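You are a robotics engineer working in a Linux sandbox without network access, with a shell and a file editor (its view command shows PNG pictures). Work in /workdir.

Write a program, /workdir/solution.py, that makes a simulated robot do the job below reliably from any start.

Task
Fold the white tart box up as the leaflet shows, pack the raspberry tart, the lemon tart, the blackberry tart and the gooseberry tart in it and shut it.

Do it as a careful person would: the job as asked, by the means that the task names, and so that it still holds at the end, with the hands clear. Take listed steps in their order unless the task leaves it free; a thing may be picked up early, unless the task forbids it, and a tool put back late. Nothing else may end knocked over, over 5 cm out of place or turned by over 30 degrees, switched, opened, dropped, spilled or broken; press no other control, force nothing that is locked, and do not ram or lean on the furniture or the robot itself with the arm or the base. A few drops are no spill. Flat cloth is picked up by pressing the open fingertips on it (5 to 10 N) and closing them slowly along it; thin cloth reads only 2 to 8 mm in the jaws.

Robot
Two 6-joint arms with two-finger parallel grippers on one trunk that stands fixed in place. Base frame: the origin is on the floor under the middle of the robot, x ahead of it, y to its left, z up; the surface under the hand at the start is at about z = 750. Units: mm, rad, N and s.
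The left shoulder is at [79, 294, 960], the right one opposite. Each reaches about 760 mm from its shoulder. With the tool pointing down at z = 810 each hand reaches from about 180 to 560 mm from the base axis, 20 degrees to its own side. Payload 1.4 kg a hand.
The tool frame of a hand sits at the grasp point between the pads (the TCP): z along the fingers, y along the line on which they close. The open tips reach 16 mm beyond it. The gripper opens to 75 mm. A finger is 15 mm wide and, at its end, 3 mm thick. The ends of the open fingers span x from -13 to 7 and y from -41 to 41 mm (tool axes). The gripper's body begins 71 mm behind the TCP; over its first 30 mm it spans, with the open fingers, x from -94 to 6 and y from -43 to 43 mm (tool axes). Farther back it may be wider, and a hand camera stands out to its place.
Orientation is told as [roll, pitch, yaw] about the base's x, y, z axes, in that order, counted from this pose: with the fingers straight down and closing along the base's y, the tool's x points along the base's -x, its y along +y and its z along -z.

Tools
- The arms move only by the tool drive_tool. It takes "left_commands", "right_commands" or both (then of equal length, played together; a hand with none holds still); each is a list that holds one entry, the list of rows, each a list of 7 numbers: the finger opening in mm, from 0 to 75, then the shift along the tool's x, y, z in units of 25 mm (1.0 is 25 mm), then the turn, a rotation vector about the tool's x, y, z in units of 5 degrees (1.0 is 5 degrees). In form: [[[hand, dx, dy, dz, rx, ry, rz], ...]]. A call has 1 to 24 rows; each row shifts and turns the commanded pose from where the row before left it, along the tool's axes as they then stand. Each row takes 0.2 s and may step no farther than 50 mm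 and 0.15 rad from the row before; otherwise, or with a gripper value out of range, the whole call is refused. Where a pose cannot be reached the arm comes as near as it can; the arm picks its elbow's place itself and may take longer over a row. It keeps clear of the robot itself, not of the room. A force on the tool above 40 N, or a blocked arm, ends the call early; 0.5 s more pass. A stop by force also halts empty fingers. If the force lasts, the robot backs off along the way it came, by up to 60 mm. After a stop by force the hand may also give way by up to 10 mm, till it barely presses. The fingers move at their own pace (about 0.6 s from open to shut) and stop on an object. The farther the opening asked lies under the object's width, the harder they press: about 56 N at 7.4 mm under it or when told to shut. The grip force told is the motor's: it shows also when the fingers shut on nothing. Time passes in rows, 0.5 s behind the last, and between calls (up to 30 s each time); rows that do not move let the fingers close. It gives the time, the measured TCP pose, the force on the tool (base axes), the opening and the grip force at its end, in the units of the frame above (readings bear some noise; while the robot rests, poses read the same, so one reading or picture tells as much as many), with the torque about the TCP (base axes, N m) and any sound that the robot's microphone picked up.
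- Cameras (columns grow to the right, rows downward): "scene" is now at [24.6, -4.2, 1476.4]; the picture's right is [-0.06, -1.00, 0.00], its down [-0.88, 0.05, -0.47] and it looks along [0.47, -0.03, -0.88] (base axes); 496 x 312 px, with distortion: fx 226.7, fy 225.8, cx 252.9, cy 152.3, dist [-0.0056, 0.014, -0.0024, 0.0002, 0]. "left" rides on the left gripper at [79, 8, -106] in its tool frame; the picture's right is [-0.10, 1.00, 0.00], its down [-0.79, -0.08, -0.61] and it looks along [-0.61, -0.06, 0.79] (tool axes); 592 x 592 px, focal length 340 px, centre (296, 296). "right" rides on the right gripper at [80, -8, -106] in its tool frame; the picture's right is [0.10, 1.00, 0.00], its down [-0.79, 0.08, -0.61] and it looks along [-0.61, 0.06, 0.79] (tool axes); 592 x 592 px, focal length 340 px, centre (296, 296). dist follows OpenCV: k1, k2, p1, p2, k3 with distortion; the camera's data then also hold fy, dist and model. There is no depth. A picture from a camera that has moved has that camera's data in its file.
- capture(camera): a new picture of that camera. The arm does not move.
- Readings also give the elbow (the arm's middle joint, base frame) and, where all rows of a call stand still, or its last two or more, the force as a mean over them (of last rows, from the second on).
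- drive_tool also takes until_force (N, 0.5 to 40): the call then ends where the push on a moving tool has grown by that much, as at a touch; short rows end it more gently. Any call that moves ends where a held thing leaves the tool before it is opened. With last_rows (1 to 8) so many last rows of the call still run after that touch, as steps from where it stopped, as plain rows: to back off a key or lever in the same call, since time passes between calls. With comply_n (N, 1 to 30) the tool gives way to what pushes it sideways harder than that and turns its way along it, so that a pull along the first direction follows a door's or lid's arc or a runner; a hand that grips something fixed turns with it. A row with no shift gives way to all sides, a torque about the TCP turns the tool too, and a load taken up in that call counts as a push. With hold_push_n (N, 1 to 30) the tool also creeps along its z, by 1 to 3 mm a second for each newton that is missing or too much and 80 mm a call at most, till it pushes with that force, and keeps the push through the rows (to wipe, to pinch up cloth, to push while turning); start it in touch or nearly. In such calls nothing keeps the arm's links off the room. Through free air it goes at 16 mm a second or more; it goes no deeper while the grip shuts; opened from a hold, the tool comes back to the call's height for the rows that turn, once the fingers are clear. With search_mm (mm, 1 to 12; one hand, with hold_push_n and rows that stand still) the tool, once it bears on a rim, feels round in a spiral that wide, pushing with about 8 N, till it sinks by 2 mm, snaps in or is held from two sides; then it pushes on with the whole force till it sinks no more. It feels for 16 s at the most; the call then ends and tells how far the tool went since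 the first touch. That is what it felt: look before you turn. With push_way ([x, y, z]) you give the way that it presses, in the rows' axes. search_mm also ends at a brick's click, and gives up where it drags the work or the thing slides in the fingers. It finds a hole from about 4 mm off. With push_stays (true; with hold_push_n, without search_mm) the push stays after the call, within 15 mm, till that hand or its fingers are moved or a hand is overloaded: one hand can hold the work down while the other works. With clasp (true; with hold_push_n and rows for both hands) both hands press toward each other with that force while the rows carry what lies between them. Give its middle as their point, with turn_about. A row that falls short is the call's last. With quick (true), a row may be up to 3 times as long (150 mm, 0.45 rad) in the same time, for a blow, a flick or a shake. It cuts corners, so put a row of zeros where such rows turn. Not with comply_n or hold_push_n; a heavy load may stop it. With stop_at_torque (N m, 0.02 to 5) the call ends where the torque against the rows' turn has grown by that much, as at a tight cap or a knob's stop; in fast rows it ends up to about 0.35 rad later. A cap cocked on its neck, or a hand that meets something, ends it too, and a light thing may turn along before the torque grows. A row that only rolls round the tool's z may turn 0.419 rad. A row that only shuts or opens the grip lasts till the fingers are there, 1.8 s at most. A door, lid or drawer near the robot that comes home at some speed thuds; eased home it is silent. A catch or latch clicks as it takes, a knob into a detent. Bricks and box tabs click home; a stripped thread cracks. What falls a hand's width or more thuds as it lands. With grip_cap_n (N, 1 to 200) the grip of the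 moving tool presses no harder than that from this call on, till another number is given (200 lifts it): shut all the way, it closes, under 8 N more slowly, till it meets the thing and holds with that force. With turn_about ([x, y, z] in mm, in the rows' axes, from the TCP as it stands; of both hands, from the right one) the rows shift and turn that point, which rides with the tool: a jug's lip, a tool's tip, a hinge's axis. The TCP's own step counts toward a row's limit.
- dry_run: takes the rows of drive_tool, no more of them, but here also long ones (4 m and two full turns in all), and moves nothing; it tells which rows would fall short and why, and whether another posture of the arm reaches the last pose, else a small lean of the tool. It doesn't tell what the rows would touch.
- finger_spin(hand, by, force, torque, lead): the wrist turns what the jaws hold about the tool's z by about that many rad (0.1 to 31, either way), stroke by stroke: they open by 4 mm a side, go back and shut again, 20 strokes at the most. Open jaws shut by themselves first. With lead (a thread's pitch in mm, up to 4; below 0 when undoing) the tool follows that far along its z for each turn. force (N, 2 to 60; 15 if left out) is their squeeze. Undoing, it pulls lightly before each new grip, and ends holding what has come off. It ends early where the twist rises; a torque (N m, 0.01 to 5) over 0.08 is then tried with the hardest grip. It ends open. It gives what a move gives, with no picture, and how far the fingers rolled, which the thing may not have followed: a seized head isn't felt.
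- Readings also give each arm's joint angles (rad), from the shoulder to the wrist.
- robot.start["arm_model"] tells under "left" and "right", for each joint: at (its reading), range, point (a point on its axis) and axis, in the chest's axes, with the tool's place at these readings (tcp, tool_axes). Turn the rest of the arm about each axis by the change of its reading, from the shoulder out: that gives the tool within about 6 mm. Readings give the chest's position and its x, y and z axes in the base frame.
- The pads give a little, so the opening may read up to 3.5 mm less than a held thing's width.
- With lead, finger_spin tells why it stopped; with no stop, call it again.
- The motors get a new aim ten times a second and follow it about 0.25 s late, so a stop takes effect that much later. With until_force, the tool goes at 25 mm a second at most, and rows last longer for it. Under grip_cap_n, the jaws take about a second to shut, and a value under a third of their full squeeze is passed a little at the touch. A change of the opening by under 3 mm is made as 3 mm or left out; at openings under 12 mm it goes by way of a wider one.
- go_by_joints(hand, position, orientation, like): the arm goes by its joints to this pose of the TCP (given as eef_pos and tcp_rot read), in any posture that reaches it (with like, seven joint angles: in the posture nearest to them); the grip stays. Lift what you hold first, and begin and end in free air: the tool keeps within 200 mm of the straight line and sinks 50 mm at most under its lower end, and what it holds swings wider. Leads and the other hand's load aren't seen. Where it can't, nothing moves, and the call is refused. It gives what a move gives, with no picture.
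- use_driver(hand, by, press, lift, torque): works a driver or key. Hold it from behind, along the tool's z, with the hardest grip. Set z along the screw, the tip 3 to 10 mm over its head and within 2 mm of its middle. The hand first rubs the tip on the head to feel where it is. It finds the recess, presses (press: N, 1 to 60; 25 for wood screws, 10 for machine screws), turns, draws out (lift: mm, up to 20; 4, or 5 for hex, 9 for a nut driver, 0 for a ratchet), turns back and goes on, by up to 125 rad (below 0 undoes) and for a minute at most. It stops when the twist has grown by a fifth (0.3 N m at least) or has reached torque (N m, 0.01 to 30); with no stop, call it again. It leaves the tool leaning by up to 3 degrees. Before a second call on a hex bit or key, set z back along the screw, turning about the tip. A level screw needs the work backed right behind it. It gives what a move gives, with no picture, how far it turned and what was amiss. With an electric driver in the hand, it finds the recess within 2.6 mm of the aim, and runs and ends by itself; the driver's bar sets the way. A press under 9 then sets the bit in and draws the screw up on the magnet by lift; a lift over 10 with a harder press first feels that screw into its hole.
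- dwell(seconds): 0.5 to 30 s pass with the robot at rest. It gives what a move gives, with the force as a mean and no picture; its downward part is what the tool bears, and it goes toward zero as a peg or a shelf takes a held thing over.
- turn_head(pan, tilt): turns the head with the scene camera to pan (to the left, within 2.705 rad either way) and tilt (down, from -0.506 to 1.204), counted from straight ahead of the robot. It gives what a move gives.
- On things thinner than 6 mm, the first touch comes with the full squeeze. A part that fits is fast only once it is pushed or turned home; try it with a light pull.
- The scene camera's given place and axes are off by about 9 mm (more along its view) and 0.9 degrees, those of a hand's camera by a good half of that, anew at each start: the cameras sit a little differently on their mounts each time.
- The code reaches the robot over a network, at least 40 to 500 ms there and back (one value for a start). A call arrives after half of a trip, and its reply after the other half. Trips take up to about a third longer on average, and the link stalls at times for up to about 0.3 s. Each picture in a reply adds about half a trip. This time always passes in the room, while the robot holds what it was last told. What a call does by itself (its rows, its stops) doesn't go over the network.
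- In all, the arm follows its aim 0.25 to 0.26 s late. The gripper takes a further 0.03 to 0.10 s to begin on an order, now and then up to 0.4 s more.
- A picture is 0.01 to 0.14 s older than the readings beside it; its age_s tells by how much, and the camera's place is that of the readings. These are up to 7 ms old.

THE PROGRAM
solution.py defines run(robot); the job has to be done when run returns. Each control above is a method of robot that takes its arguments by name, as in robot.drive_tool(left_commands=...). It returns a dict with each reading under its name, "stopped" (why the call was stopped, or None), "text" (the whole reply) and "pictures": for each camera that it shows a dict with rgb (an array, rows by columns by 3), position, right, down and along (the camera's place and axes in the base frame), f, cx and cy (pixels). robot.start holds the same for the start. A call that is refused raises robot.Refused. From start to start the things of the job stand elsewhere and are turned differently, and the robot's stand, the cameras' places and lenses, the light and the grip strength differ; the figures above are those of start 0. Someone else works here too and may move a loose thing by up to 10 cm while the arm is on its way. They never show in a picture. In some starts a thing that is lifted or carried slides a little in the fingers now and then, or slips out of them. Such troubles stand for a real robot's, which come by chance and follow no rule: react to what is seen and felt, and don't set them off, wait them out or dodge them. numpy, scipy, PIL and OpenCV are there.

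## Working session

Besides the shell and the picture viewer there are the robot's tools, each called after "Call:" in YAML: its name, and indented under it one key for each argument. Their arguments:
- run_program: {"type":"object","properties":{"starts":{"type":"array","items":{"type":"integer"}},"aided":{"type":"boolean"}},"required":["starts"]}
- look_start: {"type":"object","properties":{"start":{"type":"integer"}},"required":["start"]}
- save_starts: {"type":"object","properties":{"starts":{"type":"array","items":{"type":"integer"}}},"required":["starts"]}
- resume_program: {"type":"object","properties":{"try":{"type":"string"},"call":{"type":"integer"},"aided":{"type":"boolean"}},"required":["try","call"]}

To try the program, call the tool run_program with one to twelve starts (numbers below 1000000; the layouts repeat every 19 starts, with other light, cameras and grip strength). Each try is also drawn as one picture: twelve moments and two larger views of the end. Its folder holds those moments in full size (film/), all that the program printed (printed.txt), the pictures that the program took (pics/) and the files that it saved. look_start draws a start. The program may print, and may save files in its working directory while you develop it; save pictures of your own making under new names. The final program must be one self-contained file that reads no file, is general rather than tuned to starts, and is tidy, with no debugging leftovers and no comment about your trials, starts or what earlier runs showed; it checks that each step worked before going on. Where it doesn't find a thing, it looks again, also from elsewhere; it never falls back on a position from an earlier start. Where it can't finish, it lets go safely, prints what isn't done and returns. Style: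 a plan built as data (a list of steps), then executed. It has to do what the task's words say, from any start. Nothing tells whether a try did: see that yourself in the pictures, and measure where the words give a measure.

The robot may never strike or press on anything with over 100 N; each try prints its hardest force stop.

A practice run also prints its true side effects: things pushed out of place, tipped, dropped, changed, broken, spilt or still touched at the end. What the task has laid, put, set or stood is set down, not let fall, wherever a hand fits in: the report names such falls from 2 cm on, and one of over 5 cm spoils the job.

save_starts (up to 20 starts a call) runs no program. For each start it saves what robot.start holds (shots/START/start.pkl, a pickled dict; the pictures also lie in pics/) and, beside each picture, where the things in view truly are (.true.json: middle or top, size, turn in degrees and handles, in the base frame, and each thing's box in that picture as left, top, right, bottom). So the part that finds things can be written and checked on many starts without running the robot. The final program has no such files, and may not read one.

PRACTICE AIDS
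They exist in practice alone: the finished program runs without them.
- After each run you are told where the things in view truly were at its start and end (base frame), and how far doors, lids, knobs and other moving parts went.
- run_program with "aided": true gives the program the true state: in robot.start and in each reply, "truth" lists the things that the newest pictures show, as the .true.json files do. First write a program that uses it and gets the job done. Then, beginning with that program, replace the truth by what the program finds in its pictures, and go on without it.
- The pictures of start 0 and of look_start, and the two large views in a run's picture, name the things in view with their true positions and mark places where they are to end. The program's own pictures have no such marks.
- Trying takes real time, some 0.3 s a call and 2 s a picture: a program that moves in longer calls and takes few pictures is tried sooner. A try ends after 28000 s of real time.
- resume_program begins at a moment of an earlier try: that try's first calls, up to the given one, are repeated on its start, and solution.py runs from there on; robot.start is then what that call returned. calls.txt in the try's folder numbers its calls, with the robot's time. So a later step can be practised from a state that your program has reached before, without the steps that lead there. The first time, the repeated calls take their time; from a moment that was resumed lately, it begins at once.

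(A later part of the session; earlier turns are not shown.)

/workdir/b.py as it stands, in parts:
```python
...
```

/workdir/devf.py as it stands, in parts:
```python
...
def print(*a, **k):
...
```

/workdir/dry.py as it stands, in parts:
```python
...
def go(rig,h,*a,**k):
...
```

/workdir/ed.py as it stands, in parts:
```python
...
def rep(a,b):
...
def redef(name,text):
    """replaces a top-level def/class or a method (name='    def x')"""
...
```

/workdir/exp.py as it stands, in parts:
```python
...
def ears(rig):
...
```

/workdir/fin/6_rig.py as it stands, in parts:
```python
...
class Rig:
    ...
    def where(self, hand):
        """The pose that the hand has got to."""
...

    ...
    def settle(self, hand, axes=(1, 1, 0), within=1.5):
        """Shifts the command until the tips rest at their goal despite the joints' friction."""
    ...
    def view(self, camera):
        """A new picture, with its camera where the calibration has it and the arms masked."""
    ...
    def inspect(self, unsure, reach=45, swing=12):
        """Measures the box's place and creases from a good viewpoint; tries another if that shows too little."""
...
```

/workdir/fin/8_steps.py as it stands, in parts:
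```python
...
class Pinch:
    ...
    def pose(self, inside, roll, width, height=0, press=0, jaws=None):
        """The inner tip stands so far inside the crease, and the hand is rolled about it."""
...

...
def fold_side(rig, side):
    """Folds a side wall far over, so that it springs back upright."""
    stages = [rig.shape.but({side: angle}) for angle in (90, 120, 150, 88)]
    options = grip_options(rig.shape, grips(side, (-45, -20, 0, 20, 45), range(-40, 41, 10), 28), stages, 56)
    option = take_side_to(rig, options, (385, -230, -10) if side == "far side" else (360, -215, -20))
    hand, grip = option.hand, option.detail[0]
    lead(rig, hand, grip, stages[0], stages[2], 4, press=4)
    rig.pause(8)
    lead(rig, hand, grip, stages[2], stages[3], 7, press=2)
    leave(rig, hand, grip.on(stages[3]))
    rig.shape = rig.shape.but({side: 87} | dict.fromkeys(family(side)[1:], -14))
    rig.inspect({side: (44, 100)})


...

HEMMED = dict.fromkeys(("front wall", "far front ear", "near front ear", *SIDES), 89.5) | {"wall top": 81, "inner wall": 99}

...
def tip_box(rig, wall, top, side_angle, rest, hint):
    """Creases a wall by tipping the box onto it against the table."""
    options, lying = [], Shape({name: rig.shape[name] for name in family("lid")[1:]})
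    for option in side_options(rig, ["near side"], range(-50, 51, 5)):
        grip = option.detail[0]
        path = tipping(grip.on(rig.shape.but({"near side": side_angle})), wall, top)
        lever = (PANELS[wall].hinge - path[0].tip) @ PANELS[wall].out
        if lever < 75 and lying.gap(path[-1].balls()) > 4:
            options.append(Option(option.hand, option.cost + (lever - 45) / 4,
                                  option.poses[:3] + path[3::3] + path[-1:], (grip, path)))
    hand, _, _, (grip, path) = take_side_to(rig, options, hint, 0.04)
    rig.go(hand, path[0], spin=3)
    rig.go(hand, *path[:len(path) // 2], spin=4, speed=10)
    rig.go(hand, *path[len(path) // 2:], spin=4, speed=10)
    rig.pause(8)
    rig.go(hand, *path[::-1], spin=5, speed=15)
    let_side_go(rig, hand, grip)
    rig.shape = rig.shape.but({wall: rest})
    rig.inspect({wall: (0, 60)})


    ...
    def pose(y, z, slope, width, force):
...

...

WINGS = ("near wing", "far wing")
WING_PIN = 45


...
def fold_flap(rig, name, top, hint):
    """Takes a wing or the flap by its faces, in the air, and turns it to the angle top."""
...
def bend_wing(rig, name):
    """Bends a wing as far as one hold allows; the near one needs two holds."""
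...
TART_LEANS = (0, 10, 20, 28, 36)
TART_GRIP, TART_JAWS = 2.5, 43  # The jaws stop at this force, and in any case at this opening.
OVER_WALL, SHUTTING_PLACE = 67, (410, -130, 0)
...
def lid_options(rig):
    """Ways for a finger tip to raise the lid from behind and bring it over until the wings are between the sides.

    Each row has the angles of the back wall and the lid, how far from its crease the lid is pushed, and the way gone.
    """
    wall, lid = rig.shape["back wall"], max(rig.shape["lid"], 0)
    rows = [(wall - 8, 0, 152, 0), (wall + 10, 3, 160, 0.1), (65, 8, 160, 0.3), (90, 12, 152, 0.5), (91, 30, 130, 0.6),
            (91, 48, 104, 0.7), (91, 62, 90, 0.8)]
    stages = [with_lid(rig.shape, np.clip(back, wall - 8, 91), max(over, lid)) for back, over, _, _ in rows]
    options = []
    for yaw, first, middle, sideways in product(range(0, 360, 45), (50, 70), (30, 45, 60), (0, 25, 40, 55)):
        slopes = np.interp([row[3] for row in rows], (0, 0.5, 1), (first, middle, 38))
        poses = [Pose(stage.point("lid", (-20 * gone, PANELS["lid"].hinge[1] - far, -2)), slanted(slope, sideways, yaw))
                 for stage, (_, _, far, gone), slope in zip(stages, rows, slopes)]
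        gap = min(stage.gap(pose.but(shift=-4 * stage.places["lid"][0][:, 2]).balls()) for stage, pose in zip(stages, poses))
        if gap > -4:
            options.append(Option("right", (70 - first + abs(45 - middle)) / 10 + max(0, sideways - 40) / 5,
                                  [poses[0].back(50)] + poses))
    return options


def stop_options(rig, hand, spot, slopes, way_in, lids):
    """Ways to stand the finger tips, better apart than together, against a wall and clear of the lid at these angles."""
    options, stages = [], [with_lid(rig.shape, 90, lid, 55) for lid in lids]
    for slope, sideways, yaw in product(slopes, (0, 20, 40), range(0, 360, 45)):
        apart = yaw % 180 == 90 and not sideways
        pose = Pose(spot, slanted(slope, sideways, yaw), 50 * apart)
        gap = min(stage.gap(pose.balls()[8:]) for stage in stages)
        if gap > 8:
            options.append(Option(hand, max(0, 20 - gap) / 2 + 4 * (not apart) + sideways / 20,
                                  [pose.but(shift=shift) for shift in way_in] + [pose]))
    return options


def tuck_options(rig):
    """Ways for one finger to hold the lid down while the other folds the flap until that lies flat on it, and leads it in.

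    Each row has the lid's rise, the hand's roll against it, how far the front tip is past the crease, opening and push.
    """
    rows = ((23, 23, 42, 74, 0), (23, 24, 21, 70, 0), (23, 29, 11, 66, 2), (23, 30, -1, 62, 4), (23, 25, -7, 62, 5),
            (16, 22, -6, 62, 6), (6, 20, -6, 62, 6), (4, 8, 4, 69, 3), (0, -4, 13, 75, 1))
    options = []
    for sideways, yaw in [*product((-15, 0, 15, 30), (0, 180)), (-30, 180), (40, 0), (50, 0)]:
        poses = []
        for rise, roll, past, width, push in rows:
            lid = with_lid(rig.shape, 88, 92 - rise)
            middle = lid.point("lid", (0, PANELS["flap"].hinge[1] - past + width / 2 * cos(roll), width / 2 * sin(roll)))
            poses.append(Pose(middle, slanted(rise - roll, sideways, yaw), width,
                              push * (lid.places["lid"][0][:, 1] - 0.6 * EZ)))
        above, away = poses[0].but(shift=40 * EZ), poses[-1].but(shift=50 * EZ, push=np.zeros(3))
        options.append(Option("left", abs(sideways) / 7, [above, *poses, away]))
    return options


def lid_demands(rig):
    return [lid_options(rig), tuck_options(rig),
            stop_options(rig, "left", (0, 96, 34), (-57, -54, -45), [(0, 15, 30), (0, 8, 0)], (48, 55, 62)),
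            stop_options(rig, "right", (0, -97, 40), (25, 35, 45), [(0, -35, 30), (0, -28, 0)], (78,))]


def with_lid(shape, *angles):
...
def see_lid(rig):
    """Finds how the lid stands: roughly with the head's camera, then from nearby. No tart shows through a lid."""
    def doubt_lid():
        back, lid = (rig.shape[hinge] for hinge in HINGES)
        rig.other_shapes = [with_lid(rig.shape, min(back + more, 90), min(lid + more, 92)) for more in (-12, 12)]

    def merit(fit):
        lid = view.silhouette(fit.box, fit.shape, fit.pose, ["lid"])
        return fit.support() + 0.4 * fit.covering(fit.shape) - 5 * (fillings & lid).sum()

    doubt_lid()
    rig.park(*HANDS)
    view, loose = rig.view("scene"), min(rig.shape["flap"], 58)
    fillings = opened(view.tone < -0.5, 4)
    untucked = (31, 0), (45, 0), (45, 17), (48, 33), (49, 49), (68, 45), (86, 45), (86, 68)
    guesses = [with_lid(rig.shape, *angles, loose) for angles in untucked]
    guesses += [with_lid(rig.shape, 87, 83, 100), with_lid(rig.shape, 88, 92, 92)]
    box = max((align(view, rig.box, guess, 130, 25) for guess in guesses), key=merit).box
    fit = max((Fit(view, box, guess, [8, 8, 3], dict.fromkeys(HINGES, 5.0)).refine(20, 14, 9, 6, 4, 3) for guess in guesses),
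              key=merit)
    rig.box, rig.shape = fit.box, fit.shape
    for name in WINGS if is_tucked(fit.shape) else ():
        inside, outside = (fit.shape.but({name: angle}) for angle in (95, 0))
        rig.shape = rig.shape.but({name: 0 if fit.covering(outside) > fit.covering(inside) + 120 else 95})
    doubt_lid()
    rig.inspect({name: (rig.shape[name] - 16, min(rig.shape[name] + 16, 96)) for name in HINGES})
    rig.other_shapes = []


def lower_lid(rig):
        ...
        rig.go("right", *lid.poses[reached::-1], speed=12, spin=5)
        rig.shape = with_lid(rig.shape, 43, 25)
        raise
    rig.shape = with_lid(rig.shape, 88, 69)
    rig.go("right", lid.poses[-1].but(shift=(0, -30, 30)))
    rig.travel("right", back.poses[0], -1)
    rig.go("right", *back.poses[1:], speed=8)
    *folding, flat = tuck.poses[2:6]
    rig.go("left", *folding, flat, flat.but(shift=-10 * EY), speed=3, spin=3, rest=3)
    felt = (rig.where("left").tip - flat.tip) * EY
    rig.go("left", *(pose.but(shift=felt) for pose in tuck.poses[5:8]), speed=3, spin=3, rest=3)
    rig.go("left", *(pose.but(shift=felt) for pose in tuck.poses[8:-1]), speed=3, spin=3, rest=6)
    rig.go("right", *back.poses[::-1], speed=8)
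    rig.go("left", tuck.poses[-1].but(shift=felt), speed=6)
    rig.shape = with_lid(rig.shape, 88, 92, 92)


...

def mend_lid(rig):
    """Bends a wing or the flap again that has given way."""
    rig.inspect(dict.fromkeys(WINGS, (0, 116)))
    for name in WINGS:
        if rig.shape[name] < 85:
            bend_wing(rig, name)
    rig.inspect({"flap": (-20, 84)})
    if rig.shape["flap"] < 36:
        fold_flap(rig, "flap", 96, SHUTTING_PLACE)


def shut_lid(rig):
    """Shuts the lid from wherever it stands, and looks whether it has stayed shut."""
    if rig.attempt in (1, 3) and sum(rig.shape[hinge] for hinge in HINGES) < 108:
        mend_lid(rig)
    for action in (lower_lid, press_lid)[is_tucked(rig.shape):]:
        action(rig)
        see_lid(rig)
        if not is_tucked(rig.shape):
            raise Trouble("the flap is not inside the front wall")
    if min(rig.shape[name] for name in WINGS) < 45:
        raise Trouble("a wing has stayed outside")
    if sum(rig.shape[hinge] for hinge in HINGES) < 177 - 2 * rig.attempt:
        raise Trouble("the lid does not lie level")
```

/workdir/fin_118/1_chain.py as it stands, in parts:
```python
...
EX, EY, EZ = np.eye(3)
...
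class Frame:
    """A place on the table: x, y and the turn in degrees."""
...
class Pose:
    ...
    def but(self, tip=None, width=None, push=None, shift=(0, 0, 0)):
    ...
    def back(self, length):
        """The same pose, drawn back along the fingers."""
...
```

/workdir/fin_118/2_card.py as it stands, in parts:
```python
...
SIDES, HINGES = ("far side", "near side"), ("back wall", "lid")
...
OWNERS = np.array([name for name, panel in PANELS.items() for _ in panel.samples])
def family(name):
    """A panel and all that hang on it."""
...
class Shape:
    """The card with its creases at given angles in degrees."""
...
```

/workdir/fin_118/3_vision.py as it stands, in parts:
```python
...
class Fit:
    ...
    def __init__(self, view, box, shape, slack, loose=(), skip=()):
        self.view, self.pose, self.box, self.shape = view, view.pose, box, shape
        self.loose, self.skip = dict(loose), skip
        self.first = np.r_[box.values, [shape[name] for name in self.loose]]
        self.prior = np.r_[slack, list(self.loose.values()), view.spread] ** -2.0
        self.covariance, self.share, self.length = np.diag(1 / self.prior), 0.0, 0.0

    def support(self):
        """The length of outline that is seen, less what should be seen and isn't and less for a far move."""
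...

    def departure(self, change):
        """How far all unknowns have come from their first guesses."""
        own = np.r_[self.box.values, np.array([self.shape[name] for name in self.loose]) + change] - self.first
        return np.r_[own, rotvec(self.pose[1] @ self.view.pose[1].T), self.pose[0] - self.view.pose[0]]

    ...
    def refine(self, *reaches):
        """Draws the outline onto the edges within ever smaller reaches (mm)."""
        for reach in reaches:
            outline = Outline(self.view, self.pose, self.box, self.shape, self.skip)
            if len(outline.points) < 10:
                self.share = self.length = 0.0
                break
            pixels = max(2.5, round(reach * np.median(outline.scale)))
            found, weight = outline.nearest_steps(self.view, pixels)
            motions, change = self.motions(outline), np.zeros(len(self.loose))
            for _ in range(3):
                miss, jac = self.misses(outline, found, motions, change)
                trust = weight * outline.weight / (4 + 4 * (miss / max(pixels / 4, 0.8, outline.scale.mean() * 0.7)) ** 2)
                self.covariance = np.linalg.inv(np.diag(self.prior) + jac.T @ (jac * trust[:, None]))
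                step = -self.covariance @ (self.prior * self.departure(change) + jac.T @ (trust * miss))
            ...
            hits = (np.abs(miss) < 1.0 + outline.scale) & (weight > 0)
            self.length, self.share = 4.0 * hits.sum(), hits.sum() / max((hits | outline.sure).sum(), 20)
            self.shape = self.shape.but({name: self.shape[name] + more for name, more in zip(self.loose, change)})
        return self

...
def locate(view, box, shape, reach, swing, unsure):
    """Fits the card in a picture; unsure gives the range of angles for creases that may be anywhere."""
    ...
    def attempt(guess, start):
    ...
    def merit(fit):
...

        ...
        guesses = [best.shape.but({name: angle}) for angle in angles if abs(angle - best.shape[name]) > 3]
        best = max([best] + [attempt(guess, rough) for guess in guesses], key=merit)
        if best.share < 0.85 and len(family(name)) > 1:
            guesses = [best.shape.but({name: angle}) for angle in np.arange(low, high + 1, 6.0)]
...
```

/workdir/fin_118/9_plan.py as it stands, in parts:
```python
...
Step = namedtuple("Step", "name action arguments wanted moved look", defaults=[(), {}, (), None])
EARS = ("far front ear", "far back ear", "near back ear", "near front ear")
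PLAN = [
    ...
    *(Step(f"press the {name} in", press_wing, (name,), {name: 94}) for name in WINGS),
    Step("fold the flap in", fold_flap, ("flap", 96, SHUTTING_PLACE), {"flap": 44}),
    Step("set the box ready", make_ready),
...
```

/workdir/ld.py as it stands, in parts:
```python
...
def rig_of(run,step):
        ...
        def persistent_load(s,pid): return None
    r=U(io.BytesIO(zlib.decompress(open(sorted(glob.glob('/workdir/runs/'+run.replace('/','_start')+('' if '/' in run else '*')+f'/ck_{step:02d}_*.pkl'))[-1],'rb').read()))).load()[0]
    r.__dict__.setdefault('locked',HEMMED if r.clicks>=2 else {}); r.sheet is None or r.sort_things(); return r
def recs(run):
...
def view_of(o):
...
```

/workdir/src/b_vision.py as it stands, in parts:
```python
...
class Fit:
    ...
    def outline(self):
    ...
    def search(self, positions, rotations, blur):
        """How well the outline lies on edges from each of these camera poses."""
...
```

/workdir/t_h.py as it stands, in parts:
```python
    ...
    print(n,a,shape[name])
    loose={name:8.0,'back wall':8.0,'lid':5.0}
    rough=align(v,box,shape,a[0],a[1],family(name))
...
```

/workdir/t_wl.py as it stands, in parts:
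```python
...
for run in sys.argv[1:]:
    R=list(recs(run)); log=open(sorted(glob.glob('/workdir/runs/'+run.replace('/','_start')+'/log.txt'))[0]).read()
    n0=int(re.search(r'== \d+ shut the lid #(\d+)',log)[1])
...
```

```bash
cd /workdir; cp -r fin fin_119pre; cat > e1.py <<'E'
from ed import *
rep("""        self.covariance, self.share, self.length = np.diag(1 / self.prior), 0.0, 0.0
""","""        self.covariance, self.share, self.length = np.diag(1 / self.prior), 0.0, 0.0
        self.owners, self.scores = OWNERS[:0], np.zeros(0)
""")
rep("""    def departure(self, change):""",'''    def evidence(self, names):
        """The part of the support that these panels give."""
        return self.scores[np.isin(self.owners, names)].sum()

    def departure(self, change):''')
rep("""hits.sum() / max((hits | outline.sure).sum(), 20)
""","""hits.sum() / max((hits | outline.sure).sum(), 20)
            self.owners, self.scores = outline.owners, np.where(hits, 4.0, -6.0 * outline.sure)
""")
rep("""        best = max([best] + [attempt(guess, rough) for guess in guesses], key=merit)
""","""        fits, least = [attempt(guess, rough) for guess in guesses], best.evidence(family(name)) + 20
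        best = max([best] + [fit for fit in fits if fit.evidence(family(name)) > least], key=merit)
""")
rep("TART_GRIP, TART_JAWS = 2.5, 43","TART_GRIP, TART_JAWS = 3.2, 43")
rep("""("flap", 96, SHUTTING_PLACE), {"flap": 44})""","""("flap", FLAP_FOLD, SHUTTING_PLACE), {"flap": 55})""")
rep("""WING_PIN = 45
""","""WING_PIN, FLAP_FOLD = 45, 111
""")
rep("""    stages = [with_lid(rig.shape, np.clip(back, wall - 8, 91), max(over, lid)) for back, over, _, _ in rows]
""","""    if lid > 35:
        rows = [(back, over, max(30, 90 * gone - 15), gone) for back, over, _, gone in rows]
    stages = [with_lid(rig.shape, np.clip(back, wall - 8, 91), max(over, lid)) for back, over, _, _ in rows]
""")
rep("""how far from its crease the lid is pushed, and the way gone.
""","""how far from its crease the lid is pushed, and the way gone.
    A lid that already leans over is pushed near its crease, so that its wings can ride over the back ears.
""")
rep("with_lid(rig.shape, 90, lid, 55) for lid in lids","with_lid(rig.shape, 90, lid, 60) for lid in lids")
rep("""    rows = ((23, 23, 42, 74, 0), (23, 24, 21, 70, 0), (23, 29, 11, 66, 2), (23, 30, -1, 62, 4), (23, 25, -7, 62, 5),
            (16, 22, -6, 62, 6), (6, 20, -6, 62, 6), (4, 8, 4, 69, 3), (0, -4, 13, 75, 1))""",
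"""    rows = ((23, 26, 40, 74, 0), (23, 27, 18, 72, 0), (23, 31, 7, 66, 2), (23, 31, -3, 62, 4), (23, 25, -7, 62, 5),
            (16, 22, -6, 62, 5), (10.5, 20, -6, 62, 4), (8, 13, 1, 65, 3), (5, 4, 10, 71, 1), (0, -5, 18, 75, 0))""")
rep("""(0, -97, 40), (25, 35, 45)""","""(0, -95, 42), (25, 35, 45)""")
rep("""    rig.go("left", *folding, flat, flat.but(shift=-10 * EY), speed=3, spin=3, rest=3)
    felt = (rig.where("left").tip - flat.tip) * EY
    rig.go("left", *(pose.but(shift=felt) for pose in tuck.poses[5:8]), speed=3, spin=3, rest=3)
""","""    rig.go("left", *folding, flat, speed=3, spin=3)
    rig.go("right", back.poses[-1].but(push=4 * EY))
    rig.go("left", flat.but(shift=-10 * EY), speed=3, rest=3)
    felt = (rig.where("left").tip - flat.tip) * EY
    rig.go("left", *(pose.but(shift=felt) for pose in tuck.poses[5:8]), speed=3, spin=3, rest=2)
    rig.settle("left", EZ)
""")
rep("""view, loose = rig.view("scene"), min(rig.shape["flap"], 58)""","""view, loose = rig.view("scene"), min(rig.shape["flap"], 66)""")
redef('def mend_lid','''def mend_lid(rig):
    """Bends a wing or the flap again that has given way."""
    if sum(rig.shape[hinge] for hinge in HINGES) < 85:
        rig.inspect(dict.fromkeys(WINGS, (0, 116)))
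        for name in WINGS:
            if rig.shape[name] < 85:
                bend_wing(rig, name)
    rig.inspect({"flap": (-20, 84)})
    if rig.shape["flap"] < 45:
        fold_flap(rig, "flap", FLAP_FOLD, SHUTTING_PLACE)
''')
rep("""    if rig.attempt in (1, 3) and sum(rig.shape[hinge] for hinge in HINGES) < 108:""","""    if rig.attempt in (1, 3) and sum(rig.shape[hinge] for hinge in HINGES) < 125:""")
E
python3 e1.py && cat > t_reg.py <<'E'
from ld import *
import re as _re
SH={'NS':'near side','FS':'far side','NFe':'near front ear','FFe':'far front ear','NBe':'near back ear','FBe':'far back ear','FW':'front wall','WT':'wall top','IW':'inner wall','BW':'back wall','LID':'lid','NW':'near wing','FWg':'far wing','FL':'flap'}
INV={v:k for k,v in SH.items()}
for run in sys.argv[1:]:
    log=open('/workdir/runs/'+run.replace('/','_start')+'/log.txt').read(); last=None; cnt=0
    for r in recs(run):
        if r['control']=='view': last=r
        if r['control']=='locate' and r['args'][2] and last['n']==r['n']:
            o=last; v=view_of(o); box=Frame(*o['box']); shape=Shape(o['angles']); a=r['args']
            if o['camera']=='scene': v.spread=np.repeat([0.004,1.5],3)
            m=_re.search(rf"^= #{r['n']} .*",log,_re.M); cnt+=1
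            try: f=locate(v,box,shape,*a)
            except Trouble: f=None
            if not m or not f:
                if bool(m)!=bool(f): print(run,r['n'],'old',bool(m),'new',bool(f),flush=True)
                continue
            for k in a[2]:
                old,t=map(float,_re.search(rf" {INV[k]}=(-?\d+)/(-?\d+)",m[0]).groups())
                if abs(old-f.shape[k])>4 or abs(f.shape[k]-t)>12: print(run,r['n'],o['camera'],k,'prior',round(shape[k]),'old',old,'new',round(f.shape[k]),'true',t,flush=True)
    print(run,cnt,'done',flush=True)
E
(timeout 1500 python3 t_reg.py 118/44 118/48 118/45 118/55 118/50 118/52 118/46 118/56 > reg.txt 2>&1 &) ; python3 b.py && for s in 48 45 56; do Q=1 python3 dry.py 118/$s 13 14 | cut -c1-170; done; Q=1 python3 dry.py 118/48 20 | cut -c1-170
```

```text
13 !! The box is folded, packed and shut.
 cpu 2
13 !! The box is folded, packed and shut.
 cpu 2
13 !! The box is folded, packed and shut.
 cpu 2
20 !! The box is folded, packed and shut.
 cpu 2
```

```bash
cd /workdir; cat >> devf.py <<'E'
PRE = 0; DZ = 0; DY = 0
_lower_lid, _tuck_options = lower_lid, tuck_options
def lower_lid(rig):
    if PRE and not rig.attempt: fold_flap(rig, "flap", FLAP_FOLD, SHUTTING_PLACE)
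    _lower_lid(rig)
def tuck_options(rig):
    return [o._replace(poses=[p.but(shift=(0, DY, DZ)) for p in o.poses]) if not rig.attempt else o for o in _tuck_options(rig)]
E
for s in 48 45 56 44 50; do python3 dry.py 118/$s 13 14 | grep -E "^\*" | cut -c1-170; done; python3 b.py pre=1 split=3 tries=2 118/48 20
```

```text
* best_place [479,-111,-19]->[479,-111,-19] hint(410, -130, 0) worth[19] space97
* choose right comfort48 cost1 flap al0 lean24 f1
* best_place [439,-209,-15]->[439,-209,-15] hint(410, -130, 0) worth[19] space78
* choose right comfort31 cost1 flap al0 lean36 f1
* best_place [337,-130,2]->[337,-130,2] hint(410, -130, 0) worth[17] space22
* choose right comfort33 cost3 flap al0 lean36 f1
* best_place [389,-171,-6]->[389,-171,-6] hint(410, -130, 0) worth[18] space-3
* choose right comfort22 cost2 flap al0 lean48 f1
* best_place [436,-113,-5]->[436,-113,-5] hint(410, -130, 0) worth[19] space89
* choose right comfort37 cost1 flap al0 lean36 f1
runs/118_start48/ck_20_522.pkl
```

Call:
resume_program:
  try: "118_start48"
  call: 522
  aided: true

```text
start 48: the program ran to its end; ended at 1539 s after 58 calls; force stops 0; side effects: none; picture: runs/119_start48/film.png
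truly, at the start (base frame, mm): white tart box middle [380.0, -71.0, 751.0], turned 178.0 degrees; raspberry tart middle [383.0, 230.0, 763.0], turned -15.0 degrees; white tart box inside top [380.0, -73.0, 753.0], turned 178.0 degrees; lemon tart middle [466.0, 207.0, 763.0], turned -15.0 degrees; blackberry tart middle [405.0, 313.0, 763.0], turned -15.0 degrees; gooseberry tart middle [488.0, 291.0, 763.0], turned -15.0 degrees; white tart box right side middle [269.0, -67.0, 751.0], turned to 0.0 degrees (shut 90.0, open 0.0); white tart box right front ear middle [273.0, 50.0, 751.0], turned to -0.0 degrees (shut 90.0, open 0.0); small baking sheet middle [435.0, 260.0, 755.0], turned -15.0 degrees; white tart box inner wall middle [386.0, 100.0, 751.0], turned to 0.0 degrees (shut 90.0, open 0.0); white tart box front wall middle [384.0, 45.0, 751.0], turned to -0.0 degrees (shut 90.0, open 0.0); white tart box right back ear middle [264.0, -183.0, 751.0], turned to 0.0 degrees (shut 90.0, open 0.0); white tart box wall top middle [385.0, 73.0, 751.0], turned to -0.0 degrees (shut 90.0, open 0.0); white tart box back wall middle [375.0, -187.0, 751.0], turned to -0.0 degrees (shut 90.0, open 0.0); white tart box left side middle [491.0, -76.0, 751.0], turned to 0.0 degrees (shut 90.0, open 0.0); white tart box left front ear middle [495.0, 42.0, 751.0], turned to -0.0 degrees (shut 90.0, open 0.0)
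truly, at the end (base frame, mm): white tart box middle [396.0, -76.0, 751.0], turned 178.0 degrees; raspberry tart middle [434.0, -114.0, 762.0], turned -15.0 degrees; white tart box inside top [396.0, -77.0, 753.0], turned 178.0 degrees; lemon tart middle [362.0, -108.0, 762.0], turned 13.0 degrees; blackberry tart middle [428.0, -46.0, 762.0], turned -101.0 degrees; gooseberry tart middle [361.0, -46.0, 762.0], turned 0.0 degrees; small baking sheet middle [435.0, 260.0, 755.0], turned -15.0 degrees; white tart box right back ear middle [334.0, -162.0, 776.0], turned to 89.5 degrees (shut 90.0, open 0.0); white tart box back wall middle [393.0, -168.0, 776.0], turned to 87.6 degrees (shut 90.0, open 0.0); white tart box right lid wing middle [317.0, -77.0, 778.0], turned to 97.6 degrees (shut 90.0, open 0.0); white tart box right side middle [310.0, -72.0, 776.0], turned to 90.4 degrees (shut 90.0, open 0.0); white tart box lid middle [396.0, -83.0, 797.0], turned to 94.6 degrees (shut 90.0, open 0.0); white tart box right front ear middle [343.0, 15.0, 776.0], turned to 89.6 degrees (shut 90.0, open 0.0); white tart box wall top middle [400.0, 13.0, 801.0], turned to 80.9 degrees (shut 90.0, open 0.0); white tart box left side middle [483.0, -79.0, 776.0], turned to 90.7 degrees (shut 90.0, open 0.0); white tart box front wall middle [400.0, 16.0, 776.0], turned to 89.5 degrees (shut 90.0, open 0.0)
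truly, parts that move: white tart box right side turns from 90 (shut) to 0 (open) degrees: 0 at the start, 0 to 148.4 on the way, 90.4 at the end; white tart box right front ear turns from 90 (shut) to 0 (open) degrees: -0 at the start, -28.7 to 138 on the way, 89.6 at the end; white tart box inner wall turns from 90 (shut) to 0 (open) degrees: 0 at the start, -0.1 to 109 on the way, 98.2 at the end; white tart box front wall turns from 90 (shut) to 0 (open) degrees: -0 at the start, -2.2 to 90.5 on the way, 89.5 at the end; white tart box right back ear turns from 90 (shut) to 0 (open) degrees: 0 at the start, -29.3 to 148.1 on the way, 89.5 at the end; white tart box wall top turns from 90 (shut) to 0 (open) degrees: -0 at the start, -0.2 to 112.4 on the way, 80.9 at the end; white tart box back wall turns from 90 (shut) to 0 (open) degrees: -0 at the start, -2.1 to 90.5 on the way, 87.6 at the end; white tart box left side turns from 90 (shut) to 0 (open) degrees: 0 at the start, 0 to 150.3 on the way, 90.7 at the end
The box is folded, packed and shut.
```

```bash
cd /workdir; ./S 119/48 20 | ./C | cut -c1-130 | sed -n 1,75p; cat reg.txt
```

```text
== 20 shut the lid #522 t1386 B[393,-85,-1] BW31 FL58 LID-2
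* best_place [398,-76,-1]->[398,-76,-1] hint(410, -130, 0) worth[20] space55 
* choose right comfort24 cost0 flap al0 lean0 f1 
 #523 r g[0,-286,182] e[-2,2,-2] w71.5 G0 F[7,-1,2] B[393,-85,-1] BW31 FL58 LID-2
= #524 hand r25 share0.97 len1220 moved[-4,1,1] err[1,10,1] cam[0,0,2]
 #525 r g[0,-286,127] e[-3,1,0] w71.5 G0 F[0,0,2] B[393,-85,-1] BW31 FL58 LID-2
 #526 r g[0,-286,127] e[-2,1,-2] w1.9 G57 F[-4,0,0] B[393,-82,-1] BW31 FL60 LID-2
 #527 r g[0,-272,120] e[-1,1,-1] w1.9 G57 F[-6,-2,0] B[394,-75,-2] BW30 FL114
 #528 dwell B[394,-76,-2] BW30 FL114
 #529 r g[0,-285,127] e[-1,-1,-1] w1.9 G57 F[-2,-1,0] B[395,-84,-2] BW31 FL65
 #530 r g[0,-285,127] e[-2,-1,0] w1.9 G58 F[-4,0,0] B[395,-84,-2] BW31 FL64
 #531 r g[0,-281,181] e[1,2,-2] w30.1 G0 F[0,0,-2] B[395,-84,-2] BW31 FL64
 #532 r g[-94,-197,187] e[-3,0,-1] w74.6 G0 F[3,-1,1] B[395,-84,-2] BW31 FL64
= #533 hand r45 share0.95 len1472 moved[6,-3,-1] err[5,6,1] cam[0,0,1] FL=60/64
* choose left comfort24 cost4 at[0,96,34] 
* choose right comfort67 cost0 at[0,-95,42] 
 #534 r g[-165,-325,180] e[0,1,-1] w74.6 G0 F[-2,3,-2] B[395,-84,-2] BW31 FL64
 #535 l g[0,111,64] e[-1,1,-2] w0.0 G39 F[-4,0,2] B[395,-84,-2] BW31 FL64
 #536 l g[0,96,34] e[0,-1,0] w0.0 G38 F[-5,2,3] B[395,-84,-2] BW31 FL64
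 #537 r g[-32,-313,92] e[-3,1,0] w0.0 G44 F[-1,-1,2] B[395,-84,-2] BW31 FL64
 #539 r g[-10,-64,200] e[1,-2,-1] w0.0 G44 F[0,-1,-3] B[395,-84,-2] BW31 FL64 LID12
 #540 r g[-12,-27,164] e[-1,-1,-1] w0.0 G44 F[0,-1,4] B[395,-81,-2] BW31 FL64 LID30
 #541 r g[-14,-15,121] e[0,0,0] w0.0 G44 F[-2,-2,0] B[395,-81,-2] BW31 FL64 LID49
 #542 r g[-16,-12,95] e[0,0,0] w0.0 G44 F[-1,0,4] B[395,-81,-2] BW90 FL64 LID62
 #543 l g[0,141,54] e[4,-2,-2] w0.0 G39 F[0,-1,-3] B[395,-81,-2] BW90 FL64 LID62
 #544 l g[0,78,147] e[-2,-4,1] w74.4 G0 F[-6,5,-2] B[395,-81,-2] BW90 FL64 LID62
 #545 l g[0,78,107] e[-1,-1,1] w74.4 G0 F[-1,1,2] B[395,-81,-2] BW90 FL64 LID66
 #546 r g[-16,-42,125] e[5,0,3] w0.0 G44 F[-1,1,-3] B[395,-81,-2] BW90 FL64 LID66
 #548 r g[0,-130,72] e[0,0,-1] w50.1 G0 F[-5,1,0] B[395,-81,-2] BW90 FL64 LID66
 #549 r g[0,-95,42] e[-2,-2,-2] w50.1 G0 F[-2,-2,1] B[395,-81,-2] BW90 FL64 LID66
 #550 l g[0,59,99] e[1,0,1] w74.4 G0 F[-5,6,1] B[395,-81,-2] BW90 FL66 LID66
 #551 l g[0,52,96] e[-1,-1,-3] w67.5 G0 F[5,-3,1] B[395,-81,-2] BW90 FL85 LID70
 #552 l g[0,44,93] e[-1,-4,-1] w61.9 G0 F[-4,7,0] B[395,-81,-2] BW86 FL106 LID72
 #553 l g[0,38,94] e[-1,-6,0] w62.1 G2 F[-4,12,3] B[396,-82,-3] BW85 FL117 LID72
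 #554 r g[0,-95,42] e[0,-6,-4] w49.9 G0 F[5,-7,3] B[396,-82,-3] BW85 FL117 LID71
 #555 l g[0,28,94] e[-1,1,2] w62.1 G2 F[-4,15,8] B[396,-82,-3] BW85 FL117 LID71
 #556 l g[0,30,94] e[-1,0,2] w62.2 G2 F[4,5,10] B[396,-82,-3] BW85 FL117 LID71
 #557 l g[0,34,79] e[-1,1,4] w62.6 G5 F[4,7,14] B[396,-82,-3] BW85 FL118 LID76
 #558 l g[0,35,67] e[-2,2,6] w63.0 G8 F[4,9,14] B[396,-82,-3] BW86 FL116 LID80
 #559 l g[0,35,67] e[-3,2,2] w63.4 G9 F[0,14,18] B[396,-82,-3] BW86 FL116 LID82
 #560 l g[0,35,67] e[-3,1,1] w63.4 G10 F[1,13,17] B[396,-82,-3]z756 BW86 FL116 LID84
 #561 l g[0,40,65] e[-2,-6,5] w63.8 G12 F[-3,16,17] B[396,-83,-3]z761 BW87 FL116 LID86
 #562 l g[0,45,62] e[-1,-5,3] w69.6 G16 F[-3,11,15] B[396,-83,-3]z755 BW87 FL101 LID86
 #563 l g[0,52,55] e[0,-5,-3] w72.5 G0 F[-5,5,3] B[396,-76,-2] BW90 FL89 LID92
 #564 r g[0,-130,72] e[0,0,-2] w50.1 G0 F[-1,0,-2] B[396,-76,-2] BW90 FL88 LID92
 #565 l g[0,52,105] e[-1,-1,-7] w72.5 G0 F[0,-1,-2] B[396,-76,-2] BW87 FL87 LID92
 #566 l g[-179,475,180] e[1,-1,-1] w72.5 G0 F[3,0,2] B[396,-76,-2] BW87 FL87 LID92
 #567 r g[-165,-325,180] e[0,0,-1] w74.6 G0 F[2,-1,1] B[396,-76,-2] BW87 FL87 LID92
 #569 r g[-108,-62,150] e[-2,0,-1] w74.6 G0 F[1,0,2] B[396,-76,-2] BW87 FL87 LID92
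= #570 hand r45 share0.90 len1436 moved[-5,-2,0] err[-6,3,1] cam[0,0,-10] BW=93/87 LID=85/92 FL=100/87
* see_lid [93,85,100] B[396,-76,-2] BW87 FL87 LID92
* choose right comfort27 cost0 at[0,58,51] 
 #571 r g[0,58,111] e[0,0,-1] w0.0 G44 F[-6,-5,-1] B[396,-76,-2] BW87 FL87 LID92
 #572 r g[0,58,51] e[-1,-1,0] w0.0 G44 F[0,0,3] B[396,-76,-2] BW88 FL87 LID93
 #573 r g[0,58,51] e[-1,-1,-4] w0.0 G43 F[-3,-2,4] B[396,-76,-2] BW88 FL87 LID95
 #574 r g[0,58,65] e[-1,-1,-3] w0.0 G44 F[-1,-1,-2] B[396,-76,-2] BW88 FL87 LID95
 #575 r g[0,58,111] e[2,1,-4] w0.0 G44 F[0,1,-2] B[396,-76,-2] BW88 FL87 LID95
 #576 r g[-155,-329,180] e[-1,2,-1] w75.0 G0 F[2,-1,2] B[396,-76,-2] BW88 FL87 LID95
 #578 r g[-108,-62,150] e[-1,-1,-3] w75.0 G0 F[3,2,2] B[396,-76,-2] BW88 FL87 LID95
= #579 hand r45 share0.91 len1428 moved[3,-5,-1] err[-1,0,0] cam[0,0,-4] FS=97/91 BW=93/88 LID=87/95 FL=100/87
* see_lid [93,87,100] B[396,-76,-2] BW88 FL87 LID95
!! The box is folded, packed and shut.
 #580 r g[-156,-329,180] e[-1,0,-1] w75.0 G0 F[0,0,1] B[396,-76,-2] BW88 FL87 LID95
118/44 293 right near wing prior 67 old 72.0 new 68 true 68.0
118/44 457 right far wing prior 96 old 93.0 new 89 true 88.0
118/44 464 scene flap prior -1 old 60.0 new -1 true 1.0
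118/44 466 right flap prior 60 old 57.0 new 57 true 1.0
118/44 595 right far wing prior 90 old 60.0 new 90 true 88.0
118/44 622 right flap prior 57 old 47.0 new 58 true 1.0
118/44 669 right back wall prior 46 old 34.0 new 45 true 12.0
118/44 694 right flap prior 46 old 46.0 new 46 true 1.0
118/44 736 scene back wall prior 88 old 87.0 new 87 true 0.0
118/44 736 scene lid prior 91 old 90.0 new 90 true 26.0
118/44 745 right back wall prior 86 old 74.0 new 74 true 0.0
118/44 745 right lid prior 45 old 55.0 new 55 true 26.0
118/44 751 right back wall prior 85 old 87.0 new 87 true 0.0
118/44 751 right lid prior 45 old 42.0 new 42 true 26.0
118/44 40 done
118/48 146 right far front ear prior -18 old -22.0 new -14 true -18.0
118/48 563 scene near wing prior 96 old 36.0 new 118 true 97.0
118/48 585 right back wall prior 51 old 38.0 new 45 true 41.0
118/48 585 right lid prior 35 old 33.0 new 38 true 46.0
118/48 27 done
118/45 88 right near side prior 17 old 51.0 new 51 true 16.0
118/45 103 scene near side prior 50 old 34.0 new 34 true 16.0
118/45 161 scene near back ear prior -13 old 2.0 new -11 true -13.0
118/45 163 right near back ear prior 2 old 1.0 new 1 true -13.0
118/45 163 right near front ear prior -2 old 0.0 new 0 true -13.0
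118/45 307 right near wing prior 67 old 72.0 new 66 true 66.0
118/45 572 scene back wall prior 66 old 65.0 new 65 true 52.0
118/45 572 scene lid prior 43 old 44.0 new 44 true 56.0
118/45 575 right lid prior 31 old 27.0 new 27 true 56.0
118/45 583 right flap prior 58 old 58.0 new 58 true 1.0
118/45 601 right lid prior 32 old 37.0 new 37 true 56.0
118/45 621 scene back wall prior 68 old 68.0 new 68 true 54.0
118/45 621 scene lid prior 44 old 43.0 new 43 true 57.0
118/45 637 right back wall prior 30 old 40.0 new 40 true 52.0
118/45 637 right lid prior -1 old -2.0 new -2 true 56.0
118/45 656 right lid prior 43 old 42.0 new 42 true 62.0
118/45 34 done
118/55 555 right lid prior 20 old 22.0 new 22 true 41.0
118/55 614 right back wall prior 47 old 48.0 new 48 true 28.0
118/55 614 right lid prior 31 old 31.0 new 31 true 51.0
118/55 27 done
118/50 23 done
118/52 23 done
118/46 27 done
118/56 459 right far wing prior 96 old 101.0 new 101 true 89.0
118/56 23 done
```

```bash
cd /workdir; cat > e2.py <<'E'
from ed import *
rep("""(0, -95, 42), (25, 35, 45)""","""(0, -95, 48), (35, 45)""")
rep("""back.poses[-1].but(push=4 * EY))
    rig.go("left", flat.but(shift=-10 * EY), speed=3, rest=3)""","""back.poses[-1].but(push=(0, 11, -4)))
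    rig.go("left", flat.but(shift=-5 * EY), speed=3, rest=3)""")
rep("""    rig.settle("left", EZ)
""","")
E
python3 e2.py && python3 b.py pre=1 split=3 tries=2 118/48 20
```

```text
runs/118_start48/ck_20_522.pkl
```

Call:
resume_program:
  try: "118_start48"
  call: 522
  aided: true

```text
start 48: the program ran to its end; ended at 1543 s after 56 calls; force stops 0; side effects: none; picture: runs/120_start48/film.png
truly, at the start (base frame, mm): white tart box middle [380.0, -71.0, 751.0], turned 178.0 degrees; raspberry tart middle [383.0, 230.0, 763.0], turned -15.0 degrees; white tart box inside top [380.0, -73.0, 753.0], turned 178.0 degrees; lemon tart middle [466.0, 207.0, 763.0], turned -15.0 degrees; blackberry tart middle [405.0, 313.0, 763.0], turned -15.0 degrees; gooseberry tart middle [488.0, 291.0, 763.0], turned -15.0 degrees; white tart box right side middle [269.0, -67.0, 751.0], turned to 0.0 degrees (shut 90.0, open 0.0); white tart box right front ear middle [273.0, 50.0, 751.0], turned to -0.0 degrees (shut 90.0, open 0.0); small baking sheet middle [435.0, 260.0, 755.0], turned -15.0 degrees; white tart box inner wall middle [386.0, 100.0, 751.0], turned to 0.0 degrees (shut 90.0, open 0.0); white tart box front wall middle [384.0, 45.0, 751.0], turned to -0.0 degrees (shut 90.0, open 0.0); white tart box right back ear middle [264.0, -183.0, 751.0], turned to 0.0 degrees (shut 90.0, open 0.0); white tart box wall top middle [385.0, 73.0, 751.0], turned to -0.0 degrees (shut 90.0, open 0.0); white tart box back wall middle [375.0, -187.0, 751.0], turned to -0.0 degrees (shut 90.0, open 0.0); white tart box left side middle [491.0, -76.0, 751.0], turned to 0.0 degrees (shut 90.0, open 0.0); white tart box left front ear middle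 [495.0, 42.0, 751.0], turned to -0.0 degrees (shut 90.0, open 0.0)
truly, at the end (base frame, mm): small baking sheet middle [435.0, 260.0, 755.0], turned -15.0 degrees; white tart box right back ear middle [334.0, -162.0, 776.0], turned to 89.5 degrees (shut 90.0, open 0.0); white tart box back wall middle [392.0, -168.0, 776.0], turned to 87.6 degrees (shut 90.0, open 0.0); white tart box right lid wing middle [316.0, -77.0, 779.0], turned to 98.1 degrees (shut 90.0, open 0.0); white tart box right side middle [309.0, -72.0, 776.0], turned to 90.4 degrees (shut 90.0, open 0.0); white tart box lid middle [395.0, -82.0, 798.0], turned to 94.1 degrees (shut 90.0, open 0.0); white tart box wall top middle [399.0, 13.0, 801.0], turned to 81.4 degrees (shut 90.0, open 0.0); white tart box left side middle [482.0, -78.0, 776.0], turned to 90.7 degrees (shut 90.0, open 0.0); white tart box front wall middle [399.0, 16.0, 776.0], turned to 89.6 degrees (shut 90.0, open 0.0)
truly, parts that move: white tart box right side turns from 90 (shut) to 0 (open) degrees: 0 at the start, 0 to 90.4 on the way, 90.4 at the end; white tart box right front ear turns from 90 (shut) to 0 (open) degrees: -0 at the start, -0 to 89.6 on the way, 89.6 at the end; white tart box inner wall turns from 90 (shut) to 0 (open) degrees: 0 at the start, 0 to 98.7 on the way, 98.6 at the end; white tart box front wall turns from 90 (shut) to 0 (open) degrees: -0 at the start, -0 to 89.6 on the way, 89.6 at the end; white tart box right back ear turns from 90 (shut) to 0 (open) degrees: 0 at the start, 0 to 90 on the way, 89.5 at the end; white tart box wall top turns from 90 (shut) to 0 (open) degrees: -0 at the start, -0 to 81.4 on the way, 81.4 at the end; white tart box back wall turns from 90 (shut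) to 0 (open) degrees: -0 at the start, -0 to 90.5 on the way, 87.6 at the end; white tart box left side turns from 90 (shut) to 0 (open) degrees: 0 at the start, 0 to 90.7 on the way, 90.7 at the end
The box is folded, packed and shut.
```

```bash
cd /workdir; ./S 120/48 20 | ./C | cut -c1-130 | sed -n '27,60p'
```

```text
 #545 l g[0,78,107] e[-2,-1,1] w74.4 G0 F[-1,0,3] B[395,-80,-2] BW90 FL65 LID66
 #546 r g[-16,-42,125] e[6,-1,4] w0.0 G44 F[-1,0,-3] B[395,-80,-2] BW90 FL65 LID66
 #547 r g[0,-130,78] e[1,-1,-2] w50.1 G0 F[-5,2,1] B[395,-80,-2] BW90 FL65 LID66
 #548 r g[0,-95,48] e[-1,0,-2] w50.1 G0 F[4,-2,-3] B[395,-80,-2] BW90 FL65 LID66
 #549 l g[0,59,99] e[0,-1,1] w74.4 G0 F[-4,5,1] B[395,-81,-2] BW90 FL66 LID67
 #550 l g[0,52,96] e[-2,-1,-3] w67.5 G0 F[3,-2,0] B[395,-81,-2] BW90 FL86 LID70
 #551 l g[0,44,93] e[-2,-4,-1] w62.1 G2 F[-4,7,0] B[395,-81,-2] BW90 FL110 LID69
 #552 l g[0,38,94] e[-2,-6,-1] w62.1 G2 F[-4,10,5] B[395,-81,-2] BW85 FL117 LID72
 #553 r g[0,-95,48] e[-1,-3,-5] w50.1 G0 F[0,-10,2] B[395,-81,-2] BW87 FL116 LID70
 #554 l g[0,33,94] e[-2,0,1] w62.2 G2 F[-4,14,7] B[395,-81,-2] BW87 FL116 LID69
 #555 l g[0,33,94] e[-2,0,1] w62.2 G2 F[-4,14,7] B[395,-81,-2] BW87 FL116 LID69
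 #556 l g[0,37,79] e[-3,-1,3] w62.7 G6 F[3,7,12] B[395,-81,-2] BW86 FL117 LID76
 #557 l g[0,39,67] e[-3,0,4] w63.0 G7 F[2,9,12] B[395,-81,-2] BW86 FL116 LID81
 #558 l g[0,44,65] e[-2,-3,4] w67.4 G8 F[-5,14,10] B[396,-81,-2] BW86 FL109 LID82
 #559 l g[0,49,62] e[-1,-4,6] w73.0 G10 F[0,7,10] B[396,-81,-2] BW90 FL100 LID80
 #560 l g[0,55,55] e[-1,-3,1] w75.0 G0 F[-5,6,2] B[396,-75,-2] BW90 FL89 LID91
 #561 r g[0,-130,78] e[1,1,-1] w50.1 G0 F[0,1,-3] B[396,-75,-2] BW89 FL89 LID91
 #562 l g[0,55,105] e[-2,-2,-2] w75.0 G0 F[1,0,-2] B[396,-75,-2] BW88 FL87 LID93
 #563 l g[-177,475,180] e[3,-2,-1] w75.0 G0 F[3,1,0] B[396,-75,-2] BW88 FL87 LID93
 #564 r g[-165,-325,180] e[0,1,-1] w75.0 G0 F[3,-1,1] B[396,-75,-2] BW88 FL87 LID93
 #566 r g[-108,-61,150] e[-2,-1,-1] w75.0 G0 F[1,0,1] B[396,-75,-2] BW88 FL87 LID93
= #567 hand r45 share0.86 len1400 moved[-29,1,-2] err[-32,5,-1] cam[0,0,-7] BW=93/88 LID=86/93 FL=100/87
* see_lid [93,86,100] B[396,-75,-2] BW88 FL87 LID93
* choose left comfort30 cost0 at[0,58,51] 
 #568 r g[-119,-336,180] e[0,1,-1] w75.0 G0 F[2,1,2] B[396,-75,-2] BW88 FL87 LID93
 #569 l g[0,58,111] e[-2,-3,0] w0.0 G44 F[-6,4,-1] B[396,-75,-2] BW88 FL87 LID93
 #570 l g[0,58,51] e[-3,-3,0] w0.0 G44 F[0,-1,2] B[396,-75,-2] BW88 FL87 LID93
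 #571 l g[0,58,51] e[-2,-4,-2] w0.0 G44 F[-6,4,4] B[396,-75,-2] BW88 FL85 LID94
 #572 l g[0,58,65] e[-4,-3,-2] w0.0 G44 F[2,-2,-2] B[396,-75,-2] BW88 FL85 LID94
 #573 l g[0,58,111] e[-1,-5,-2] w0.0 G44 F[1,0,-3] B[396,-75,-2] BW88 FL85 LID94
 #574 l g[-155,463,180] e[1,-2,-1] w75.0 G0 F[3,2,2] B[396,-75,-2] BW88 FL85 LID94
 #576 r g[-108,-61,150] e[-2,-1,-2] w75.0 G0 F[0,-1,0] B[396,-75,-2] BW88 FL85 LID94
= #577 hand r45 share0.85 len1388 moved[-29,1,-2] err[-34,6,0] cam[0,0,-10] FW=97/90 BW=94/88 LID=86/94 FL=100/85
* see_lid [94,86,100] B[396,-75,-2] BW88 FL85 LID94
```

```bash
cd /workdir; cat ov.py | head -30; python3 ov.py 120/48 565,567 590 && cp v/a.png v/b.png && python3 ov.py 118/48 547,549 590 && python3 -c "
import cv2,numpy as np
a,b=cv2.imread('v/b.png'),cv2.imread('v/a.png'); print(a.shape,b.shape); cv2.imwrite('v/a.png',np.vstack([a[:,:1180],b[:,:1180]]))" && echo ok
```

```text
"""ov.py RUN n,n,.. [size]: recorded views with the true card (green) and the refitted one (red)"""
exec(open('/workdir/rm.py').read().split("if __name__")[0])
MINE = {'NS': 'near side', 'FS': 'far side', 'NFe': 'near front ear', 'FFe': 'far front ear', 'NBe': 'near back ear', 'FBe': 'far back ear', 'FW': 'front wall', 'WT': 'wall top', 'IW': 'inner wall', 'BW': 'back wall', 'LID': 'lid', 'NW': 'near wing', 'FWg': 'far wing', 'FL': 'flap'}
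def truth(r): b=r['B']; return Frame(b['centre'][0],b['centre'][1],b['yaw']%360-180),Shape({MINE[k]:v for k,v in r['A'].items()})
def recs(run):
    f=open(sorted(glob.glob('/workdir/runs/'+run.replace('/','_start')+('' if '/' in run else '*')+'/rec.pkl'))[-1],'rb')
    while True:
        try: yield pickle.load(f)
        except EOFError: break
def cases(run):
    R=list(recs(run)); L={r['n']:r['args'] for r in R if r['control']=='locate'}
    return [(r,L.get(r['n'])) for r in R if r['control']=='view']
def refit(r,args): 
    v=view_of(r); return v,locate(v,Frame(*r['box']),Shape(r['angles']),*args)
def draw(v,items,size=400,crop=True):
    im=np.ascontiguousarray(v.rgb[...,::-1]); k=4 if v.size[0]<500 else 2; im=cv2.resize(im,None,fx=k,fy=k,interpolation=cv2.INTER_CUBIC); P=[]
    for box,shape,pose,c in items:
        o=Outline(v,pose,box,shape)
        for p in o.pixels: cv2.circle(im,tuple(np.round((p+.5)*k-.5).astype(int).tolist()),1,c,-1); P.append((p+.5)*k)
    if crop and P:
        P=np.array(P); c=(P.min(0)+P.max(0))/2; s=(P.max(0)-P.min(0)).max()+40; im=cv2.getRectSubPix(im,(int(s),int(s)),tuple(c.tolist()))
    return cv2.resize(im,(size,size),interpolation=cv2.INTER_AREA)
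if sys.argv[0].endswith('ov.py'):
    ns=[int(x) for x in sys.argv[2].split(',')]; T=[]; size=int(sys.argv[3]) if len(sys.argv)>3 else 450
    for r,args in cases(sys.argv[1]):
        if r['n'] in ns:
            v=view_of(r); it=[(*truth(r),v.pose,(0,160,0))] if r['B'] else []
            try: f=refit(r,args)[1]; it.append((f.box,f.shape,f.pose,(0,0,255)))
            except Exception as e: print(r['n'],repr(e)); it.append((Frame(*r['box']),Shape(r['angles']),v.pose,(255,0,0)))
            T.append(draw(v,it,size,'full' not in sys.argv))
565 TypeError('Value after * must be an iterable, not NoneType')
547 TypeError('Value after * must be an iterable, not NoneType')
(590, 1180, 3) (590, 1180, 3)
ok
```

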